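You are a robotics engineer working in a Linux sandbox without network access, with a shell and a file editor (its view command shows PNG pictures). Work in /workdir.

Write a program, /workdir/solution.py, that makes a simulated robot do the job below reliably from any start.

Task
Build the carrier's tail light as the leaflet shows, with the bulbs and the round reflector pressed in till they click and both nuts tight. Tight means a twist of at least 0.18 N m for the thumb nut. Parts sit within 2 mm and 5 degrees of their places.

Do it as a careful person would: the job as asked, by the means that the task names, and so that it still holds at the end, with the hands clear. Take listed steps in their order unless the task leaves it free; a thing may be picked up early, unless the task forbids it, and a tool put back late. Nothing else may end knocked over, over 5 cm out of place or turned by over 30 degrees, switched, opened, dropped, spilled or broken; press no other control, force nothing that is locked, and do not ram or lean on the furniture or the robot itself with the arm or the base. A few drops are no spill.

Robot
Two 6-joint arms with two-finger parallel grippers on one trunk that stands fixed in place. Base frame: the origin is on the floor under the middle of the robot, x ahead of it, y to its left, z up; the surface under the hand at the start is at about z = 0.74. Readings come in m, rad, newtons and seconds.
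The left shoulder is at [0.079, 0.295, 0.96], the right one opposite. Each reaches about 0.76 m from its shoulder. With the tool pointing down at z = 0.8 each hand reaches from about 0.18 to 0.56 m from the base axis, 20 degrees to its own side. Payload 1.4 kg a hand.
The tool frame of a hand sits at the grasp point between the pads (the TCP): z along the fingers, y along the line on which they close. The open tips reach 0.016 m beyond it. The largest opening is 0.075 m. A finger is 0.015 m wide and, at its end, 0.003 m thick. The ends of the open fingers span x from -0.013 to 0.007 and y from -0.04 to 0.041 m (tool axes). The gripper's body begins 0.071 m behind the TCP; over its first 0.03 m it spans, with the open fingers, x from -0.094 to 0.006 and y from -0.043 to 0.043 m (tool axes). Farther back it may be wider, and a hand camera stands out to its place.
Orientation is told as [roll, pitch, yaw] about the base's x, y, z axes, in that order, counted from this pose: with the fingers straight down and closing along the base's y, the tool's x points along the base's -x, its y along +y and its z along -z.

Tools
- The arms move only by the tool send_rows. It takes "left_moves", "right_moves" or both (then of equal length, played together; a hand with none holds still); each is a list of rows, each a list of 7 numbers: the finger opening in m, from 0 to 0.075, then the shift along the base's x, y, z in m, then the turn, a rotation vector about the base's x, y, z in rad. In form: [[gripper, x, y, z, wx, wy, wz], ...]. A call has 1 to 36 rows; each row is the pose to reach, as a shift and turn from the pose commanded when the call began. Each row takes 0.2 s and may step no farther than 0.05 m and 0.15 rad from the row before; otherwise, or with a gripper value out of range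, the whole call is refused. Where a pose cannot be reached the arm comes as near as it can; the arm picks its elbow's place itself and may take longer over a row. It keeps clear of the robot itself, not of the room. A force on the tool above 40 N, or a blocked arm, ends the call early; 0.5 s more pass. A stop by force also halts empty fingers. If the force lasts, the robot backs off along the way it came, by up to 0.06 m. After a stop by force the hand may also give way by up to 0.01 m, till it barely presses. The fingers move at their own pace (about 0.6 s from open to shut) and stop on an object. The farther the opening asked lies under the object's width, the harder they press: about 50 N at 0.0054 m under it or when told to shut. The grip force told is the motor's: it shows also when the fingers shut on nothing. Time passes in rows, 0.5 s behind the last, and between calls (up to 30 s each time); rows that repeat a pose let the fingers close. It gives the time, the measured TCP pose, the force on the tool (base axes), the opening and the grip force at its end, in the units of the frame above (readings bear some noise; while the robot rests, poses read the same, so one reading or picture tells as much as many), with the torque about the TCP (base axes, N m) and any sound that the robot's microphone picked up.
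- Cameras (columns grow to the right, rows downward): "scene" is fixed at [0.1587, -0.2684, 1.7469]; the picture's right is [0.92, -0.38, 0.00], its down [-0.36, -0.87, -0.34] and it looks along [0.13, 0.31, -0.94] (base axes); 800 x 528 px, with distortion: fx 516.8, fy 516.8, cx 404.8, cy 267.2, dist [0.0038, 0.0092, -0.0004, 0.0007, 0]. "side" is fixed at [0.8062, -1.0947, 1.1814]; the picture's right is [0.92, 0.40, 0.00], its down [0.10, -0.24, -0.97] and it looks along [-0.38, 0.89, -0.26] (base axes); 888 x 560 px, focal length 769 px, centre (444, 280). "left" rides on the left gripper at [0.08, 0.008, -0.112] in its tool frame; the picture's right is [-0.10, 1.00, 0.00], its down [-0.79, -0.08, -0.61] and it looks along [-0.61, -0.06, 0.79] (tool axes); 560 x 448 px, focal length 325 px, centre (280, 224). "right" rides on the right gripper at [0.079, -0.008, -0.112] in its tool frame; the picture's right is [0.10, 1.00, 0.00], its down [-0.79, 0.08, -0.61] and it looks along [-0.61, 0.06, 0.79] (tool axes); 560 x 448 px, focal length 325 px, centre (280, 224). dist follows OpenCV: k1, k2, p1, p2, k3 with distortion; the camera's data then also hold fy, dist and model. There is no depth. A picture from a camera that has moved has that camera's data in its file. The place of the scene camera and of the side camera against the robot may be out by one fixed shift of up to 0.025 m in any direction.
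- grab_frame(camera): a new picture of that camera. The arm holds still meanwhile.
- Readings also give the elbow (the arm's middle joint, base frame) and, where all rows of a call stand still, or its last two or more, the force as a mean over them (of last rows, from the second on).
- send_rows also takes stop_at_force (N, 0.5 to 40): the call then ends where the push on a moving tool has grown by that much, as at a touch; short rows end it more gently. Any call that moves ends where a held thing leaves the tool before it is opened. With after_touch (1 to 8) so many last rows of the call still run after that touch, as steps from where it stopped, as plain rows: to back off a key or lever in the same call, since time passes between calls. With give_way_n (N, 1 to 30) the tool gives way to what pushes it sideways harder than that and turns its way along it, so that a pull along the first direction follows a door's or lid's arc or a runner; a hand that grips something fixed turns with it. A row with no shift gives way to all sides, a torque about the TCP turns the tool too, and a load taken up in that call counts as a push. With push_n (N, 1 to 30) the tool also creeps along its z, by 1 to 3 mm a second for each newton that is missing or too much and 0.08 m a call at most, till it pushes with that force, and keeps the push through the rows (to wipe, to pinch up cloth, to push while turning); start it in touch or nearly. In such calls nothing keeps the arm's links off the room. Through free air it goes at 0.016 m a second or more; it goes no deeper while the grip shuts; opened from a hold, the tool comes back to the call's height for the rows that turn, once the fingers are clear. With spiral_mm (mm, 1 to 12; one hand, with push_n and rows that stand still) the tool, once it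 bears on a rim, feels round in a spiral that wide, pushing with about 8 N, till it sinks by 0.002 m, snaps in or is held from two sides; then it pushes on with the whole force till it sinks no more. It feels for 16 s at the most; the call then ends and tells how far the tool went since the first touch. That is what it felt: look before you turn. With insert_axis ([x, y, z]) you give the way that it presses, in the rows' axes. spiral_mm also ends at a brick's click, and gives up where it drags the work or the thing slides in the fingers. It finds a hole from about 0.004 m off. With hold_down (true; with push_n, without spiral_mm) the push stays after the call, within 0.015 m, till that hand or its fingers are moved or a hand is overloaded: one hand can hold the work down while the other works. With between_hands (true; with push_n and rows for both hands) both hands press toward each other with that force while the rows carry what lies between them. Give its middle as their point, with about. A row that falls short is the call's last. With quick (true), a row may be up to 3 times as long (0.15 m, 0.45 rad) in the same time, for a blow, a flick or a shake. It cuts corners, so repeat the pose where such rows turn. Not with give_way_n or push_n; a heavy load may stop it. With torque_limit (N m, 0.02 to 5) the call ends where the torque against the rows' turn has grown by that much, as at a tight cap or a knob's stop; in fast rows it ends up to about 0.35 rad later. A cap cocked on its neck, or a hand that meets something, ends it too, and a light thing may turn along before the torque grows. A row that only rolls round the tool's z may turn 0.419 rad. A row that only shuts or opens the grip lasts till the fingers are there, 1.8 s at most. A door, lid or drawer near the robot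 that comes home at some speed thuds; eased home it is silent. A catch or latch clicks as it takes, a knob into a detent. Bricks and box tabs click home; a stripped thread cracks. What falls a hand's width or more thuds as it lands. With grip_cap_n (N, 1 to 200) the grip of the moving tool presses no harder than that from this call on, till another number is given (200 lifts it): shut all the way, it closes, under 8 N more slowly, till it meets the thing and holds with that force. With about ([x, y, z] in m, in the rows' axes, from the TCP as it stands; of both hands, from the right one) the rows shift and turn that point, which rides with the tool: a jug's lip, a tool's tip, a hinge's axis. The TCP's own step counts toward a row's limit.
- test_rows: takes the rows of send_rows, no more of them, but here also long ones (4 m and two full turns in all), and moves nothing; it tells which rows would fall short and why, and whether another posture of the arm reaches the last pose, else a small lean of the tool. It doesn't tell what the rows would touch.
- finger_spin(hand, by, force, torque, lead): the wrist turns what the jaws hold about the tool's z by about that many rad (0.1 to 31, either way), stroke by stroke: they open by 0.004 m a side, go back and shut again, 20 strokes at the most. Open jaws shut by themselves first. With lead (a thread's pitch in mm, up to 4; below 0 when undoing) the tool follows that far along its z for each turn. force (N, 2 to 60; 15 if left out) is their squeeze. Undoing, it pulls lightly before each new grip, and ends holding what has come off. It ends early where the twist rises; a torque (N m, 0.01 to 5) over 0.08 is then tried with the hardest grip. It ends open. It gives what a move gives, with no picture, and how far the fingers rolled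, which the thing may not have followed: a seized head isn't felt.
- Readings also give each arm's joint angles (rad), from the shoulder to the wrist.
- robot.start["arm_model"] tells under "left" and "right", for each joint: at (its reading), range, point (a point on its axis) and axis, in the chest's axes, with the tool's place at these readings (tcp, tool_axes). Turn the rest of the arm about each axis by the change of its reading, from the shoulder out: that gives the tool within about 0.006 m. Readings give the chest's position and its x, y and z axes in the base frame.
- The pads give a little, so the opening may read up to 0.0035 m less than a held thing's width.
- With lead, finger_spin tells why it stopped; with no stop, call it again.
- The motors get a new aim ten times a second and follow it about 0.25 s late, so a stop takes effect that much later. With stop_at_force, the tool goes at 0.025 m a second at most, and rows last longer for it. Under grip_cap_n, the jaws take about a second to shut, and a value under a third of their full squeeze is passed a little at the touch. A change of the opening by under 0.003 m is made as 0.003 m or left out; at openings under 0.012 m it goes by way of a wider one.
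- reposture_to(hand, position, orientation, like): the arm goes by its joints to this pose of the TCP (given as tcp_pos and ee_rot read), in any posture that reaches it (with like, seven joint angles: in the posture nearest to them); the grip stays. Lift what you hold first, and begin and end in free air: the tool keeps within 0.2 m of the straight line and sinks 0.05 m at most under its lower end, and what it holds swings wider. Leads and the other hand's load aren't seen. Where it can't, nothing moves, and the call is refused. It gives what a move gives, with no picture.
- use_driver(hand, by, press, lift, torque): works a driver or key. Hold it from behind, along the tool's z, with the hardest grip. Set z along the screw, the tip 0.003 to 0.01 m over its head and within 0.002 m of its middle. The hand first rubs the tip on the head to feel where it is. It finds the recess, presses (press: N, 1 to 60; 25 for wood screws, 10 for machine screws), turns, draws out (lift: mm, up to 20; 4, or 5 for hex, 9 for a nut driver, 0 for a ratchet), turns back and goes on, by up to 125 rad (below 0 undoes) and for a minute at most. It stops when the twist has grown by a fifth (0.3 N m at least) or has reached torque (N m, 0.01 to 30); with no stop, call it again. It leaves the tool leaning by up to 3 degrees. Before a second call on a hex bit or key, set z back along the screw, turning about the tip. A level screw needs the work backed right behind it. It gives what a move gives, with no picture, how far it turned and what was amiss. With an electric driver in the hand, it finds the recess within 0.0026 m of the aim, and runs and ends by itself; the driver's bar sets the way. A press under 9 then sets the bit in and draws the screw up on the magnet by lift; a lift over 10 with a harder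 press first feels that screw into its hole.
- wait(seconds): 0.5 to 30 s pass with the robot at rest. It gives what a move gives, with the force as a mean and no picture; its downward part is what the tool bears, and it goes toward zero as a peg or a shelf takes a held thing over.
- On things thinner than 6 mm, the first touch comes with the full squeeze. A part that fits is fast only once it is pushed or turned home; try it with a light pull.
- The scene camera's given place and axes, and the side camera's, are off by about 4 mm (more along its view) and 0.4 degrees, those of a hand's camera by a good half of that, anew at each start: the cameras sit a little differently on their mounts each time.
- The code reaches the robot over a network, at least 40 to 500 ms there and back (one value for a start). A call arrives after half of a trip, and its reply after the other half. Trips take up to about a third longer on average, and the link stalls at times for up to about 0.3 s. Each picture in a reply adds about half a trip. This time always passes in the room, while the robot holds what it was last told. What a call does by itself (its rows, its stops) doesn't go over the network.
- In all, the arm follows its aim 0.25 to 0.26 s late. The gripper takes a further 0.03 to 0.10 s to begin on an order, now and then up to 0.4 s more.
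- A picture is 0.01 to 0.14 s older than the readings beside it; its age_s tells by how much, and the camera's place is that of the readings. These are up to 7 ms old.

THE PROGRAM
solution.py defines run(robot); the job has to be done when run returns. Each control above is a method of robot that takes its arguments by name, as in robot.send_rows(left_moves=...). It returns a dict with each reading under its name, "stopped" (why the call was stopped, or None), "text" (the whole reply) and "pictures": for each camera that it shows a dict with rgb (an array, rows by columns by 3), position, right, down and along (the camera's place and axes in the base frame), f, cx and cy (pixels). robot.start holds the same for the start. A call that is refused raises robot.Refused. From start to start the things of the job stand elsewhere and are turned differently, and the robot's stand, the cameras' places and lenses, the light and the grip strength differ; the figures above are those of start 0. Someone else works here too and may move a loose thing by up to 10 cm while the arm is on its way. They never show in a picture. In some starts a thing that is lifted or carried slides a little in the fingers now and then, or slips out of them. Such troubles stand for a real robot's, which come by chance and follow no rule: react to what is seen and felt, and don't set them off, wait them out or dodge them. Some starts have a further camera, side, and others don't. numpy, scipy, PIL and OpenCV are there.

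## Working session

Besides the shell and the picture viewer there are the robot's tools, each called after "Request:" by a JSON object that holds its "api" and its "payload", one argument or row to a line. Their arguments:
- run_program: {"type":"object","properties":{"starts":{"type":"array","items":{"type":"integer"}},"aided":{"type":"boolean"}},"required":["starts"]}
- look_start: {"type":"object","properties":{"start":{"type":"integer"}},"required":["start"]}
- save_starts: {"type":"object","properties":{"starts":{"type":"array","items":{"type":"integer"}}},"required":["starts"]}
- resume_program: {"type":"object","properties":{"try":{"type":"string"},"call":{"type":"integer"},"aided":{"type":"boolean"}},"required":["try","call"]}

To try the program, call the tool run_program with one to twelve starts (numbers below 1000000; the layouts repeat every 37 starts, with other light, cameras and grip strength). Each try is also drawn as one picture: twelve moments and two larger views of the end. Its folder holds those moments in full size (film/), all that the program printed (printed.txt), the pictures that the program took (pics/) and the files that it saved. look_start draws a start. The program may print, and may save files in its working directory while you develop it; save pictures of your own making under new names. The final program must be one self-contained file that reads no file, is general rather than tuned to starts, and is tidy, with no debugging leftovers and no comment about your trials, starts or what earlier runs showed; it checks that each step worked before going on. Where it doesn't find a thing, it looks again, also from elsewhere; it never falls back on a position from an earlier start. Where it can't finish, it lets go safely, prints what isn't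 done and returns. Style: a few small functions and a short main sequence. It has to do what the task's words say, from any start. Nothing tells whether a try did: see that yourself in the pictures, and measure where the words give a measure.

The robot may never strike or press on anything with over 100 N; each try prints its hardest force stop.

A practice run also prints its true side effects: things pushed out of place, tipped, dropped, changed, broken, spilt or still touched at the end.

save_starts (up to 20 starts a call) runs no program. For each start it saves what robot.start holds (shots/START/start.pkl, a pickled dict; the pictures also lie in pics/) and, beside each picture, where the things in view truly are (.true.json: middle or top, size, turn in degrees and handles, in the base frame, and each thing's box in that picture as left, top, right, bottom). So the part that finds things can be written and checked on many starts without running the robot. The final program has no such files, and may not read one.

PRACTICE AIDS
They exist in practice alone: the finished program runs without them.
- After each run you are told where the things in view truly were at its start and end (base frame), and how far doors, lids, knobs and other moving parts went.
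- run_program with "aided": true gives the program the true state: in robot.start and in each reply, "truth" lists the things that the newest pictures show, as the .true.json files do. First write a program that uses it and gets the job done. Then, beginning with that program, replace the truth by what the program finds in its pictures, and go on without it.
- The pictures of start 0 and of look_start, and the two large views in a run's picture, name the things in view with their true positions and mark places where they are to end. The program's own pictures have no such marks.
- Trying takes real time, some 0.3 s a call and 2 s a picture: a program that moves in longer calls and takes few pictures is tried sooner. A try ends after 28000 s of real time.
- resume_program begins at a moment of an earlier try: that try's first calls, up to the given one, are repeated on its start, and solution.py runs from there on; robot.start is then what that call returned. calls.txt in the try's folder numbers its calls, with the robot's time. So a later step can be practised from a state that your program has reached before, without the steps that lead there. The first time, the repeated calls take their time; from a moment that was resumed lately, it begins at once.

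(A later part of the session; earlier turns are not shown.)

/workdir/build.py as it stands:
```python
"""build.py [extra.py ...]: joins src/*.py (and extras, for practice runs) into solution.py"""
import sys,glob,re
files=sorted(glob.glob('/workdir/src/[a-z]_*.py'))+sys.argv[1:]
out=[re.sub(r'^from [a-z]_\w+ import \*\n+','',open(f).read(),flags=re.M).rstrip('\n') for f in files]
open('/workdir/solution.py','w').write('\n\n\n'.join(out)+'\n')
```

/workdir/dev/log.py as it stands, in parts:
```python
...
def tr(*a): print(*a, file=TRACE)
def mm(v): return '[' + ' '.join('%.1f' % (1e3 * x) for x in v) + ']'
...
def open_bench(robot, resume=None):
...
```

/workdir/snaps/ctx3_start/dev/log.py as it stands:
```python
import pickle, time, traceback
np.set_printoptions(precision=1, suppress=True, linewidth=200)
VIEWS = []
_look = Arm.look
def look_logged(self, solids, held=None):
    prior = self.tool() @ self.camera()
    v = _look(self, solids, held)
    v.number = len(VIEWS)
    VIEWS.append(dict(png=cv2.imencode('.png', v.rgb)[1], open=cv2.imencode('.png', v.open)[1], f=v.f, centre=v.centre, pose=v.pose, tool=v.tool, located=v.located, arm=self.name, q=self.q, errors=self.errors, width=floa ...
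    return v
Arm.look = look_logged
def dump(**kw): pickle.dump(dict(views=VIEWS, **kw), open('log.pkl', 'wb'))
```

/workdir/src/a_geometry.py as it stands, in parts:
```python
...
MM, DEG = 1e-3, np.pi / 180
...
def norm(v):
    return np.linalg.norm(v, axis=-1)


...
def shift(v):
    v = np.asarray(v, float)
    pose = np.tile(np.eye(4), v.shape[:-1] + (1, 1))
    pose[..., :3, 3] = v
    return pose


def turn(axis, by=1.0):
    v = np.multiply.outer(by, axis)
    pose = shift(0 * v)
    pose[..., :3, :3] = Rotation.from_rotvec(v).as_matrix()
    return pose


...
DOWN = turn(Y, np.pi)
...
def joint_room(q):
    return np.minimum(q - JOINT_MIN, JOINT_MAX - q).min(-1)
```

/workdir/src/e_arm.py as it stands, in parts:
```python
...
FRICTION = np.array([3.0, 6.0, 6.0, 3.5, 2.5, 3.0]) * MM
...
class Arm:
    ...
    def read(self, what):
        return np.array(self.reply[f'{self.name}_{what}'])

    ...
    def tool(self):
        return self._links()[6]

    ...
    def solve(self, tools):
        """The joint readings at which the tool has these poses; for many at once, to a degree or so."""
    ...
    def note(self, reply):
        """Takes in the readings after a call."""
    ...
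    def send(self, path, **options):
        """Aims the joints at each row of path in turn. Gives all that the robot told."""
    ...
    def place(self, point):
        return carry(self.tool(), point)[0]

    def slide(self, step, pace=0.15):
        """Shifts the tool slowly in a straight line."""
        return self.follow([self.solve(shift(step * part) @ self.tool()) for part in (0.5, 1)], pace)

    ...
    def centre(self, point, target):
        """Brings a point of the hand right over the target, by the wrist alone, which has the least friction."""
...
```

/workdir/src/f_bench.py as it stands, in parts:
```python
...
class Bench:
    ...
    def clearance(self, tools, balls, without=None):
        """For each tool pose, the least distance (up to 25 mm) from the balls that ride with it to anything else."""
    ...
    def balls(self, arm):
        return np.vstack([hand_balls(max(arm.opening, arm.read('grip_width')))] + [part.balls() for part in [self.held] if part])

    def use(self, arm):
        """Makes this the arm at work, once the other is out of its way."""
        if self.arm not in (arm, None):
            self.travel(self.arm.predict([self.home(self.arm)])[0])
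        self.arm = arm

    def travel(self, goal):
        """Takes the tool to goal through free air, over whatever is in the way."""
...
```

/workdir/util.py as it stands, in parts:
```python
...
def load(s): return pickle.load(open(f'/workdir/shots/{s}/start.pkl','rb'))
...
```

```bash
cd /workdir && cat runs/016_start0/printed.txt | cut -c1-500; cat runs/016_start0/trace.txt
```

```text
[0.0, 0, 0, -0.01, 0, 0, 0] {'stopped': None, 'text': "right hand would fall short: row 1 (row 1: the arm would meet the robot's body; short by 0.01 m and 0.0 rad; no clear posture reaches the last pose from here; it does with the tool turned by [-0.262, 0.035, 0.0] rad about the base axes)", 'right hand would fall short': "row 1 (row 1: the arm would meet the robot's body; short by 0.01 m and 0.0 rad; no clear posture reaches the last pose from here; it does with the tool turned by [-0.262, 0.0
[0.0, 0, 0, -0.03, 0, 0, 0] {'stopped': None, 'text': "right hand would fall short: row 1 (row 1: the arm would meet the robot's body; short by 0.03 m and 0.0 rad; no clear posture reaches the last pose from here; it does with the tool turned by [-0.262, 0.035, 0.0] rad about the base axes)", 'right hand would fall short': "row 1 (row 1: the arm would meet the robot's body; short by 0.03 m and 0.0 rad; no clear posture reaches the last pose from here; it does with the tool turned by [-0.262, 0.0
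[0.0, 0.01, 0, -0.03, 0, 0, 0] {'stopped': None, 'text': 'every row is in reach', 'every row is in reach': ''}
[0.0, 0.03, 0, -0.03, 0, 0, 0] {'stopped': None, 'text': 'every row is in reach', 'every row is in reach': ''}
[0.0, 0, -0.05, -0.03, 0, 0, 0] {'stopped': None, 'text': "right hand would fall short: row 1 (row 1: the arm would meet the robot's body; short by 0.058 m and 0.0 rad; no clear posture reaches the last pose from here; it does with the tool turned by [-0.262, 0.035, 0.0] rad about the base axes)", 'right hand would fall short': "row 1 (row 1: the arm would meet the robot's body; short by 0.058 m and 0.0 rad; no clear posture reaches the last pose from here; it does with the tool turned by [-0.26
[0.0, 0, -0.1, -0.03, 0, 0, 0] {'stopped': None, 'text': "right hand would fall short: row 1 (row 1: the arm would meet the robot's body; short by 0.104 m and 0.0 rad; no clear posture reaches the last pose from here; it does with the tool turned by [-0.262, 0.035, 0.0] rad about the base axes)", 'right hand would fall short': "row 1 (row 1: the arm would meet the robot's body; short by 0.104 m and 0.0 rad; no clear posture reaches the last pose from here; it does with the tool turned by [-0.262
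[0.0, 0, 0.05, -0.03, 0, 0, 0] {'stopped': None, 'text': "right hand would fall short: row 1 (row 1: the arm would meet the robot's body; short by 0.058 m and 0.0 rad; no clear posture reaches the last pose from here; it does with the tool turned by [0.035, 0.262, 0.017] rad about the base axes)", 'right hand would fall short': "row 1 (row 1: the arm would meet the robot's body; short by 0.058 m and 0.0 rad; no clear posture reaches the last pose from here; it does with the tool turned by [0.035
clock: 539.0
left_tcp_pos: [0.255, 0.4683, 0.9914]
left_ee_rot: [0.002, 0.005, 0.499]
left_contact_force: [0.5, 0.2, 0.1]
left_ft_torque: [0.04, 0.03, 0.05]
left_grip_width: 0.0202
left_gripper_force: 0.0
left_joint angles: [-0.681, 0.113, 0.0, 1.662, 1.372, 1.573, -0.182]
left_elbow: [0.0991, 0.3311, 1.2221]
right_tcp_pos: [0.2638, 0.1237, 0.8073]
right_ee_rot: [-0.065, 0.002, 2.976]
right_contact_force: [-0.1, -1.7, 0.7]
right_ft_torque: [0.0, -0.02, 0.0]
right_grip_width: 0.0349
right_gripper_force: 50.1
right_joint angles: [1.21, 0.808, 0.0, 1.389, 0.88, 1.559, -1.766]
right_elbow: [0.134, -0.1029, 1.1421]
right hand out of reach, approached as far as the arm can: row 1 (row 1: the arm would meet the robot's body; short by 0.011 m and 0.0 rad)
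right joints allow a turn about the tool's z of: [0.0, -0.175]
chest position: [0.0, 0.0001, 0.9602]
chest axes: [[1.0, 0.0, 0.0], [0.0, 1.0, 0.0], [0.0, 0.0, 1.0]]
1 [319.0 -15.8 849.0] [-56.0 5.0 2974.0] [923.0 408.0 0.0 1869.0 812.0 1550.0 -2051.0] 541.9
1 [319.0 -15.8 849.0] [-56.0 5.0 2974.0] [923.0 408.0 0.0 1869.0 812.0 1550.0 -2051.0] 542.8
1 [319.0 -15.8 849.0] [-56.0 5.0 2974.0] [923.0 408.0 0.0 1869.0 812.0 1550.0 -2051.0] 543.8
1 [319.0 -15.8 849.0] [-56.0 5.0 2974.0] [923.0 408.0 0.0 1869.0 812.0 1550.0 -2051.0] 544.8
1 [319.0 -15.8 849.0] [-56.0 5.0 2974.0] [923.0 408.0 0.0 1869.0 812.0 1550.0 -2051.0] 545.7
1 [319.0 -15.8 849.0] [-56.0 5.0 2974.0] [923.0 408.0 0.0 1869.0 812.0 1550.0 -2051.0] 546.7
1 [319.0 -15.8 849.1] [-56.0 5.0 2974.0] [923.0 408.0 0.0 1869.0 812.0 1550.0 -2051.0] 547.6
1 [319.0 -15.9 849.1] [-56.0 5.0 2974.0] [923.0 408.0 0.0 1869.0 812.0 1550.0 -2051.0] 548.6
6 [319.0 -15.9 849.1] [-56.0 5.0 2974.0] [923.0 408.0 0.0 1869.0 812.0 1550.0 -2051.0] 550.5
6 [319.0 -15.9 849.1] [-56.0 5.0 2974.0] [923.0 408.0 0.0 1869.0 812.0 1550.0 -2051.0] 552.5
6 [319.0 -15.9 849.1] [-56.0 5.0 2974.0] [923.0 407.0 0.0 1869.0 812.0 1548.0 -2051.0] 554.4
6 [318.9 -15.9 849.1] [-56.0 5.0 2974.0] [923.0 407.0 0.0 1869.0 812.0 1548.0 -2051.0] 556.4
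6 [318.9 -15.9 849.1] [-56.0 5.0 2974.0] [923.0 407.0 0.0 1869.0 812.0 1548.0 -2051.0] 558.5
6 [318.9 -15.9 849.1] [-56.0 5.0 2974.0] [923.0 407.0 0.0 1869.0 812.0 1548.0 -2051.0] 560.5
wait [318.9 -16.0 849.2] [-56.0 5.0 2974.0] [923.0 407.0 0.0 1869.0 812.0 1548.0 -2051.0] 563.2
wait [318.9 -16.0 849.2] [-56.0 5.0 2974.0] [923.0 407.0 0.0 1871.0 812.0 1548.0 -2051.0] 565.9
wait [318.9 -16.0 849.2] [-56.0 5.0 2974.0] [923.0 407.0 0.0 1871.0 812.0 1548.0 -2049.0] 568.7
left [319.1 -16.3 849.2] [-56.0 5.0 2972.0] [923.0 407.0 0.0 1871.0 812.0 1548.0 -2051.0] 574.5
left [319.1 -16.3 849.2] [-56.0 5.0 2972.0] [923.0 407.0 0.0 1871.0 812.0 1548.0 -2051.0] 575.4
left [319.1 -16.3 849.2] [-56.0 5.0 2972.0] [923.0 407.0 0.0 1871.0 812.0 1548.0 -2051.0] 576.4
x+ [319.1 -16.3 849.2] [-56.0 5.0 2972.0] [923.0 407.0 0.0 1871.0 812.0 1548.0 -2051.0] 577.4
x+ [319.1 -16.3 849.2] [-56.0 5.0 2972.0] [923.0 407.0 0.0 1871.0 812.0 1548.0 -2051.0] 578.3
x+ [319.4 -16.5 849.5] [-56.0 4.0 2972.0] [922.0 407.0 0.0 1871.0 812.0 1548.0 -2051.0] 579.3
x+ [319.7 -16.5 849.9] [-56.0 5.0 2972.0] [922.0 407.0 0.0 1868.0 815.0 1548.0 -2051.0] 580.2
x+ [319.7 -16.4 850.0] [-57.0 5.0 2972.0] [922.0 407.0 0.0 1868.0 815.0 1548.0 -2051.0] 581.2
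x+ [320.6 -16.0 850.2] [-57.0 5.0 2972.0] [920.0 408.0 0.0 1864.0 815.0 1548.0 -2051.0] 582.1
x+ [321.2 -15.5 850.5] [-57.0 5.0 2972.0] [920.0 410.0 0.0 1861.0 817.0 1548.0 -2051.0] 583.0
x+ [321.3 -15.5 850.6] [-57.0 5.0 2972.0] [920.0 410.0 0.0 1861.0 817.0 1548.0 -2051.0] 584.0
x+ [321.3 -15.5 850.6] [-57.0 5.0 2972.0] [920.0 410.0 0.0 1861.0 817.0 1548.0 -2051.0] 585.0
x+ [322.2 -16.1 850.4] [-57.0 5.0 2971.0] [916.0 410.0 0.0 1861.0 817.0 1548.0 -2054.0] 585.9
x+ [322.2 -16.1 850.4] [-57.0 5.0 2971.0] [916.0 410.0 0.0 1861.0 817.0 1548.0 -2054.0] 586.9
x+ [322.8 -15.7 851.3] [-60.0 7.0 2970.0] [916.0 410.0 0.0 1857.0 820.0 1550.0 -2054.0] 587.8
x+ [322.8 -15.8 851.3] [-58.0 7.0 2971.0] [916.0 410.0 0.0 1857.0 820.0 1550.0 -2054.0] 588.8
x+ [323.2 -16.6 849.7] [-56.0 4.0 2971.0] [915.0 415.0 0.0 1857.0 820.0 1548.0 -2056.0] 589.7
x- [323.1 -16.4 849.7] [-56.0 5.0 2971.0] [915.0 415.0 0.0 1857.0 819.0 1550.0 -2056.0] 590.7
x- [322.7 -16.1 849.7] [-56.0 5.0 2972.0] [916.0 415.0 0.0 1855.0 819.0 1550.0 -2056.0] 591.6
x- [322.6 -15.8 849.6] [-56.0 5.0 2972.0] [916.0 415.0 0.0 1855.0 819.0 1550.0 -2056.0] 592.6
x- [321.8 -15.6 850.1] [-54.0 4.0 2974.0] [918.0 415.0 0.0 1855.0 820.0 1550.0 -2056.0] 593.5
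x- [322.3 -15.8 850.0] [-56.0 5.0 2972.0] [916.0 415.0 0.0 1855.0 820.0 1550.0 -2056.0] 594.5
x- [321.3 -16.4 848.9] [-52.0 4.0 2972.0] [918.0 414.0 0.0 1859.0 820.0 1550.0 -2054.0] 595.4
x- [321.3 -16.5 848.8] [-52.0 4.0 2972.0] [918.0 414.0 0.0 1859.0 820.0 1550.0 -2054.0] 596.4
x- [321.2 -16.5 848.8] [-52.0 4.0 2972.0] [918.0 414.0 0.0 1859.0 820.0 1548.0 -2054.0] 597.3
x- [321.2 -16.5 848.8] [-52.0 4.0 2972.0] [918.0 414.0 0.0 1859.0 820.0 1548.0 -2054.0] 598.3
x- [320.9 -16.3 849.0] [-52.0 4.0 2972.0] [920.0 414.0 0.0 1859.0 820.0 1550.0 -2053.0] 599.2
x- [320.3 -16.4 848.8] [-52.0 2.0 2972.0] [920.0 414.0 0.0 1862.0 819.0 1550.0 -2053.0] 600.2
x- [319.8 -16.9 848.1] [-51.0 2.0 2972.0] [920.0 414.0 0.0 1866.0 817.0 1550.0 -2053.0] 601.2
x- [319.3 -17.8 847.9] [-49.0 2.0 2972.0] [920.0 410.0 0.0 1869.0 817.0 1548.0 -2053.0] 602.1
x- [318.8 -18.5 847.9] [-51.0 2.0 2972.0] [920.0 407.0 0.0 1874.0 815.0 1548.0 -2053.0] 603.1
```

```bash
cd /workdir && awk '/PLAN bulb\[-89.3/,/CHECKPOINT 365/' runs/015_start0/trace.txt | grep -A12 'miss \[-0.4 -0.7\|miss \[-1.1 0.5' | cut -c1-170; cat > dev/e2.py <<'E'
def run(robot):
    b = open_bench(robot, '/workdir/runs/009_start0/ck/52.pkl'); rng = np.random.default_rng(1); D = []
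    for k in range(12):
        arm = b.arms[k // 6]; b.use(arm)
        while True:
            t = shift([rng.uniform(-.05, .13), rng.uniform(-.12, .2) * arm.side, .87]) @ turn(Z, rng.uniform(-1, 1)) @ turn(Y, -rng.uniform(0, .5)) @ DOWN
            q = arm.solve(t)
            if joint_room(q) > .1 and q[2] > .6 and b.clearance(shift(-.04 * Z)[None] @ t, b.balls(arm))[0] > .01: break
        b.travel(t); pt = .03 * Z
        def rec(l): D.append((k, l, arm.q, arm.aim, arm.place(pt), arm.read('joint angles')))
        def wait(): arm.note(b.robot.wait(seconds=.5)); rec('wait')
        rec('fly'); wait()
        arm.slide(-.02 * Z); rec('slide'); wait()
        target = arm.place(pt) + np.r_[rng.normal(0, .0012, 2), 0]
        arm.centre(pt, target); rec('centre'); tr('centre miss', mm(arm.place(pt) - target)); wait()
        t0 = arm.tool(); q0 = arm.solve(t0); a0 = arm.aim
        for j in range(1, 5):
            dq = arm.solve(shift(-.003 * j * Z) @ t0) - q0
            if k % 2: arm.send([a0 + dq])
            else: arm.send([q0 + dq + FRICTION * np.tanh(dq / j * 4 / (3 * MM))])
            rec('inc' if k % 2 else 'abs')
        wait()
    pickle.dump(D, open('D.pkl', 'wb'))
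E
./py build.py dev/log.py dev/x.py dev/e2.py
```

```text
   lowered to [0.0 56.0 767.0] miss [-0.4 -0.7 3.8]
 #328 456s send_r l n3 [-6.6 5.5 -18.1]  tcp[368.0 67.1 805.0] F[ 2.4 -2.  12.4] w17.6/50 
 #329 457s send_r l n2 [-4.7 3.6 -11.4]  tcp[367.9 67.0 803.6] F[ 0.1  1.4 15.9] w17.6/49 heard: snap
 #330 459s send_r l n3 [8.4 -6.6 20.8]  tcp[368.3 67.0 804.8] F[1.3 1.3 6.7] w17.6/50 
   SNAP True
 #331 460s send_r l n2 [0.0 0.0 0.0]  tcp[369.0 66.9 804.8] F[0.6 0.8 7.2] w22.3/0 
 #332 462s send_r l n3 [7.3 -4.9 47.9]  tcp[370.1 66.9 834.2] F[-0.9 -0.2 -0.8] w22.3/0 
 #333 look l ok tool [-2.1 55.4 833.0] corr [-0.2 1.3 0.1] n 181 0.80
   after bulb[0.4 56.2 769.4] ax(0.2 -0.6) belief 0.22 ['bulb[0.0 56.0 787.0] t0 z[0.769, 0.805]']
CHECKPOINT 333 bulb cpu 15
 #334 465s send_r l n13 [-113.2 402.5 151.8]  tcp[255.4 468.8 991.4] F[ 0.4  0.3 -1.8] w19.8/0 
 #335 468s send_r r n9 [125.2 225.3 -171.7]  tcp[384.5 -244.5 819.2] F[-10.4  -1.8   1.1] w31.0/0 
 #336 look r ok tool [15.8 -266.1 823.8] corr [0.6 -0.1 -0.3] n 178 0.73
--
   lowered to [0.0 0.0 767.0] miss [-1.1 0.5 4.1]
 #359 496s send_r r n4 [-4.3 -7.7 -25.7]  tcp[366.9 32.8 808.1] F[-1.3 -1.9  9.4] w17.3/51 
 #360 498s send_r r n3 [-2.9 -4.6 -15.5]  tcp[367.1 32.9 807.0] F[-0.7 -0.5 15. ] w17.3/50 
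 #361 499s send_r r n3 [-3.6 -5.0 -15.4]  tcp[366.3 32.9 805.0] F[-1.3 -2.2 20.2] w17.3/49 heard: snap
 #362 501s send_r r n5 [9.3 13.8 43.5]  tcp[367.0 32.9 807.8] F[-0.7 -1.6  5.6] w17.3/50 
   SNAP True
 #363 502s send_r r n2 [0.0 0.0 0.0]  tcp[368.2 32.1 811.4] F[0.4 0.3 0.7] w22.3/0 
 #364 504s send_r r n3 [4.4 4.5 56.9]  tcp[368.1 32.6 839.4] F[-0.4 -2.2  0. ] w22.3/0 
 #365 look r ok tool [-0.5 1.0 837.0] corr [1.4 -1.3 0.1] n 203 0.76
   after bulb[0.4 0.1 769.9] ax(0.5 0.0) belief 0.75 ['bulb[0.0 0.0 787.0] t0 z[0.769, 0.805]']
CHECKPOINT 365 bulb cpu 16
```

Request:
{"api": "resume_program", "payload": {
  "try": "009_start0",
  "call": 52
}}

```text
start 0: the program ran to its end; ended at 278 s after 155 calls; force stops 0; side effects: none; picture: runs/017_start0/film.png
truly, at the start (base frame, m): reflector cup middle [0.463, 0.322, 0.76], turned -90.0 degrees; orange lens middle [0.221, 0.174, 0.773], turned 143.0 degrees; reflector cup middle [0.52, 0.297, 0.756], turned 88.0 degrees; red lens middle [0.223, 0.051, 0.773], turned 91.0 degrees; reflector cup middle [0.391, 0.322, 0.76], turned -90.0 degrees; red lens middle [0.254, -0.33, 0.769], turned -54.0 degrees; reflector cup middle [0.31, 0.257, 0.76], turned 57.0 degrees; white lens middle [0.206, -0.108, 0.773], turned 121.0 degrees; reflector cup middle [0.305, 0.37, 0.757], turned -161.0 degrees; red lens middle [0.211, 0.37, 0.769], turned 144.0 degrees; lens bezel middle [0.47, 0.02, 0.763], turned -90.0 degrees; push-fit bulb middle [0.4, -0.206, 0.767], turned -90.0 degrees; push-fit bulb middle [0.4, -0.248, 0.767], turned -90.0 degrees; push-fit bulb middle [0.541, -0.251, 0.749], turned 123.0 degrees; push-fit bulb middle [0.198, -0.198, 0.758], turned -6.0 degrees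; push-fit bulb middle [0.372, -0.287, 0.758], turned 87.0 degrees
truly, at the end (base frame, m): reflector cup middle [0.463, 0.322, 0.76], turned -90.0 degrees; orange lens middle [0.221, 0.174, 0.773], turned 143.0 degrees; reflector cup middle [0.52, 0.297, 0.756], turned 88.0 degrees; red lens middle [0.223, 0.051, 0.773], turned 91.0 degrees; reflector cup middle [0.391, 0.322, 0.76], turned -90.0 degrees; red lens middle [0.254, -0.33, 0.769], turned -54.0 degrees; reflector cup middle [0.31, 0.257, 0.76], turned 57.0 degrees; white lens middle [0.206, -0.108, 0.773], turned 121.0 degrees; reflector cup middle [0.305, 0.37, 0.757], turned -161.0 degrees; red lens middle [0.211, 0.37, 0.769], turned 144.0 degrees; lens bezel middle [0.47, 0.02, 0.763], turned -90.0 degrees; push-fit bulb middle [0.4, -0.206, 0.767], turned -90.0 degrees; push-fit bulb middle [0.4, -0.248, 0.767], turned -90.0 degrees; push-fit bulb middle [0.541, -0.251, 0.749], turned 123.0 degrees; push-fit bulb middle [0.198, -0.198, 0.758], turned -6.0 degrees; push-fit bulb middle [0.372, -0.287, 0.758], turned 87.0 degrees
```

```bash
cd /workdir && grep centre runs/017_start0/trace.txt | tr '\n' ' '; cat > tmp/l2.py <<'E'
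from dv import *
D=pickle.load(open('runs/017_start0/D.pkl','rb'))
f=lambda v:' '.join('%5.1f'%(x*1e3) for x in v)
for a,b in zip(D,D[1:]):
    if a[0]==b[0] and b[0]<8 and not (b[1]=='wait' and norm(b[4]-a[4])<.0003): print(b[0],'%-6s'%b[1],'d',f(b[4]-a[4]),'| dq',f(np.delete(b[5]-a[5],2)*[1,-1,1,1,1,1]),'| lag',f(b[3]-b[2]))
E
./py tmp/l2.py
```

```text
centre miss [-0.0 0.2 -1.5] centre miss [-2.0 1.4 -1.0] centre miss [-0.0 0.3 0.0] centre miss [-0.2 0.2 -1.2] centre miss [0.0 0.1 -1.5] centre miss [-0.1 0.4 -2.8] centre miss [1.1 0.1 -1.6] centre miss [-0.4 -0.2 -1.5] centre miss [-0.3 0.3 -1.4] centre miss [0.3 0.3 -1.1] centre miss [-0.2 -0.1 -2.1] centre miss [-0.3 0.3 -3.4] 0 slide  d  -1.2  -0.4 -21.5 | dq  -4.0 -40.0  45.0 -84.0  -5.0  -7.0 | lag  -2.6  -2.6   4.3   3.9   6.4   7.1
0 centre d   1.1   0.7  -1.5 | dq   1.0  -7.0  -2.0  -7.0   5.0  -2.0 | lag  -3.5   1.4   2.8  -0.6   9.4   9.3
0 abs    d  -0.6   0.3  -4.5 | dq  -2.0 -11.0   6.0  -9.0  -3.0  -8.0 | lag  -2.2  -1.0   7.4   6.3   3.9   9.7
0 abs    d  -0.3   1.0  -4.7 | dq  -5.0  -7.0  14.0 -22.0  -7.0  -2.0 | lag  -4.8  -0.0  -0.7  -4.1   7.6  10.7
0 abs    d   0.6   0.5  -2.4 | dq  -2.0  -7.0   3.0 -11.0   0.0  -2.0 | lag  -8.0  -1.0   0.4  -3.3   9.9  12.6
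0 abs    d   0.3  -0.2  -3.0 | dq   2.0  -7.0   4.0 -12.0   0.0   2.0 | lag  -7.0   0.1   1.9  -3.2   9.6  11.4
1 slide  d  -1.2   1.5 -23.4 | dq   0.0 -29.0  51.0 -74.0   3.0   2.0 | lag  -0.6  -2.9  -2.1  -2.3  -3.1   0.3
1 centre d  -2.6   2.1  -1.0 | dq  -2.0  -1.0  -2.0  14.0   2.0  -2.0 | lag  -2.3   0.0   2.6   5.6  -6.9   2.6
1 inc    d  -0.2   0.2  -1.4 | dq   0.0  -0.0   5.0  -7.0   0.0   0.0 | lag  -2.1  -5.0   0.7   6.9  -8.0   0.7
1 inc    d   0.3  -0.3  -3.6 | dq   2.0  -5.0   7.0 -10.0   0.0   2.0 | lag  -1.4  -2.8   1.8   5.7  -7.2   1.8
1 inc    d   0.1  -0.1  -2.3 | dq   0.0  -6.0   2.0  -7.0   0.0   0.0 | lag  -1.7  -3.5   3.7   8.3  -7.5   1.5
1 inc    d   0.2  -0.3  -3.5 | dq   2.0  -5.0   5.0 -11.0   0.0   0.0 | lag  -1.1   0.1   8.1  11.1  -7.5   0.5
2 wait   d  -1.0  -1.0  -0.1 | dq   4.0  -0.0   0.0   0.0   0.0   0.0 | lag  -0.9   0.5  -9.4   1.1  -3.7   4.9
2 slide  d  -2.0   0.6 -19.3 | dq   3.0 -22.0  46.0 -61.0   3.0   2.0 | lag   2.4  -8.2   5.2  10.2  -2.7  -1.5
2 centre d   0.0   0.0   0.0 | dq   0.0  -0.0   0.0   0.0   0.0   0.0 | lag   2.4  -8.3   5.4  10.5  -2.7  -1.5
2 abs    d  -1.8   1.0  -4.4 | dq   2.0  -0.0  17.0 -16.0   0.0   2.0 | lag   0.9  -8.5  -3.9  -1.0   0.3   0.1
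2 abs    d  -1.4  -0.3  -2.8 | dq   3.0  -2.0  12.0 -12.0   0.0   1.0 | lag   3.7 -11.6  -8.1  -2.0  -0.1  -1.7
2 abs    d  -0.9   1.2  -4.3 | dq  -1.0  -9.0   2.0  -4.0   0.0  -3.0 | lag   3.8  -5.9  -5.2   4.3  -0.3   2.0
2 abs    d   1.2  -1.0  -0.2 | dq   0.0  -1.0   2.0  -7.0   0.0   0.0 | lag   3.5  -9.2   1.6   9.5  -1.0   0.3
3 slide  d  -2.5   1.3 -20.9 | dq   1.0 -27.0  54.0 -77.0   2.0  -3.0 | lag   1.5  -9.4  -2.6   3.1  -3.1   2.6
3 centre d  -0.4  -0.3  -1.2 | dq   2.0  -3.0   0.0  -2.0   0.0   0.0 | lag   3.0  -6.5  -3.7   6.0  -1.6   3.3
3 inc    d   1.4  -0.3  -1.4 | dq  -2.0  -4.0   2.0 -10.0   0.0   0.0 | lag   2.3  -8.2   0.9   8.3  -2.2   2.4
3 inc    d  -1.1   0.3  -2.8 | dq   2.0  -1.0   9.0  -9.0   0.0   0.0 | lag   3.1 -10.5  -1.3  10.7  -2.0   2.1
3 inc    d   0.4  -0.2  -2.7 | dq   0.0  -7.0   3.0  -9.0   0.0   0.0 | lag   3.5  -9.7   1.4  12.8  -2.2   1.3
3 inc    d   0.6  -0.1  -3.0 | dq   0.0  -9.0   2.0 -10.0   0.0   0.0 | lag   4.2  -8.1   3.6  12.7  -3.0   2.1
4 slide  d  -2.1   0.5 -19.2 | dq   4.0 -24.0  50.0 -76.0   2.0  -2.0 | lag   1.6 -12.7   0.1   6.2   0.8   3.3
4 centre d  -1.3  -0.4  -1.5 | dq   0.0  -4.0   2.0  -3.0  -5.0   2.0 | lag   3.6 -11.1  -4.3   8.2  -4.4   1.3
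4 abs    d  -2.7   0.4  -3.2 | dq   2.0  -0.0  16.0 -11.0   1.0  -4.0 | lag   1.7  -9.2   0.1   6.8   0.8   3.2
4 abs    d   0.4  -1.2  -1.1 | dq   4.0  -3.0   0.0  -5.0  -1.0   2.0 | lag   3.2 -12.4   4.6  12.3   0.6   2.1
4 abs    d  -0.1   0.1  -4.1 | dq   0.0  -7.0   9.0 -14.0   0.0   0.0 | lag   2.7 -10.9   1.7   7.9   0.6   2.9
4 abs    d   1.0  -0.3  -3.1 | dq  -2.0  -9.0   1.0 -12.0   0.0  -2.0 | lag   3.7  -7.3   6.3   8.9   0.7   3.2
5 wait   d  -0.6  -0.6   0.4 | dq   1.0  -0.0   0.0   0.0   0.0   2.0 | lag   1.1  -7.3  -6.5   2.1  -3.8   1.8
5 slide  d  -2.2  -0.1 -20.2 | dq   4.0 -22.0  51.0 -72.0   0.0  -5.0 | lag   2.7  -9.8  -0.3   4.9  -1.2   5.8
5 wait   d   0.3   0.1   0.2 | dq  -2.0  -0.0   0.0   0.0   0.0   0.0 | lag   1.0 -10.5  -0.6   4.0  -1.2   6.3
5 centre d  -2.1   0.6  -2.8 | dq  -2.0  -6.0   5.0   0.0   1.0   0.0 | lag  -0.1  -4.8  -3.8  -2.9   1.3   4.3
5 inc    d   0.4  -0.1  -0.2 | dq   0.0  -2.0   0.0  -4.0   0.0   0.0 | lag   0.1 -10.6  -0.1   3.0   1.8   4.4
5 inc    d  -0.5   0.2  -2.8 | dq  -2.0  -1.0   9.0  -8.0   0.0   0.0 | lag   0.3 -13.1  -2.8   2.9   1.8   5.0
5 inc    d  -1.0   0.2  -3.1 | dq   2.0  -2.0   8.0 -12.0   0.0   0.0 | lag   1.8 -16.5  -8.3   0.6   1.6   4.0
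5 inc    d   0.3  -0.3  -3.7 | dq   2.0 -11.0   4.0 -11.0   0.0   2.0 | lag   2.9 -11.7  -3.7   3.2   2.0   4.5
6 wait   d   1.2   0.7   0.3 | dq   0.0   2.0   0.0  -3.0   0.0   0.0 | lag   4.4  -1.5  -4.2  -3.1  -5.3  -5.0
6 slide  d  -0.9  -0.9 -20.8 | dq   0.0 -24.0  45.0 -66.0   0.0  -2.0 | lag   1.3  -5.8   2.7   3.4   0.9  -2.1
6 centre d  -0.1  -0.0  -1.6 | dq  -3.0  -9.0  -5.0   5.0  -3.0  -2.0 | lag   4.0   3.5  11.0   9.7   0.1  -3.5
6 wait   d  -0.3   0.4  -0.3 | dq   3.0  -0.0   0.0   0.0   0.0   0.0 | lag   1.2   3.4   9.6   8.3   0.1  -3.7
6 abs    d  -0.9  -0.6  -5.7 | dq   0.0  -7.0  12.0 -18.0  -2.0  -5.0 | lag   1.0  -3.3  -0.8  -3.2  -1.5  -4.9
6 abs    d   0.1  -0.3  -2.0 | dq  -2.0  -5.0   0.0  -1.0   3.0   2.0 | lag   0.2  -1.1   7.1   6.2   2.0  -2.9
6 abs    d   0.7   0.7  -2.2 | dq   2.0  -2.0   5.0 -13.0  -1.0   0.0 | lag  -0.8  -3.9   5.9   2.4  -0.6  -3.9
6 abs    d  -0.2  -0.1  -3.1 | dq   0.0  -7.0   4.0  -7.0   0.0   0.0 | lag   0.3  -2.6   7.6   4.8  -0.5  -3.9
7 wait   d  -0.2   0.0  -0.3 | dq   0.0  -2.0   0.0   2.0   0.0   0.0 | lag   2.2   9.2   7.8   1.6  -2.9  -5.1
7 slide  d  -0.4  -1.0 -20.3 | dq  -2.0 -24.0  47.0 -72.0   0.0   0.0 | lag   3.1  -7.8   1.8   2.0   0.2  -0.8
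7 wait   d   0.2   0.2   0.1 | dq   0.0  -0.0   0.0   0.0   0.0   0.0 | lag   3.1  -7.8   2.2   1.3  -0.1  -1.2
7 centre d   0.7   0.2  -1.5 | dq   0.0  -4.0   0.0  -5.0   0.0   0.0 | lag   4.3  -3.3   2.6   3.1  -4.0  -2.4
7 inc    d   0.8   0.9  -0.9 | dq   2.0  -3.0   2.0  -9.0   0.0   0.0 | lag   1.8  -6.5   6.1   5.8  -2.8  -0.0
7 inc    d  -0.3  -0.0  -3.2 | dq   0.0  -4.0   8.0 -10.0   0.0   0.0 | lag   2.2  -6.5   5.3   5.6  -3.1  -0.8
7 inc    d   0.1   0.3  -3.3 | dq   2.0  -7.0   2.0  -9.0   0.0   0.0 | lag   3.0  -4.7   7.2   6.2  -5.0  -0.7
7 inc    d  -0.1  -0.1  -2.0 | dq   0.0  -3.0   4.0  -7.0   0.0   0.0 | lag   3.1  -6.9   8.2   9.3  -4.5  -0.9
```

```bash
cd /workdir && ls && wc -l src/* dev/*
```

```text
__pycache__
ba.py
build.py
dev
dv.py
kin.py
pics
py
runs
shots
show.py
snap.sh
snaps
solution.py
src
start0
tmp
util.py
  109 src/a_geometry.py
  257 src/b_models.py
  209 src/c_vision.py
  168 src/d_finding.py
  192 src/e_arm.py
  141 src/f_bench.py
  121 src/g_planning.py
   93 src/h_skills.py
   22 dev/close.py
    8 dev/e1.py
   23 dev/e2.py
   62 dev/log.py
   11 dev/survey.py
   21 dev/x.py
 1437 total
```

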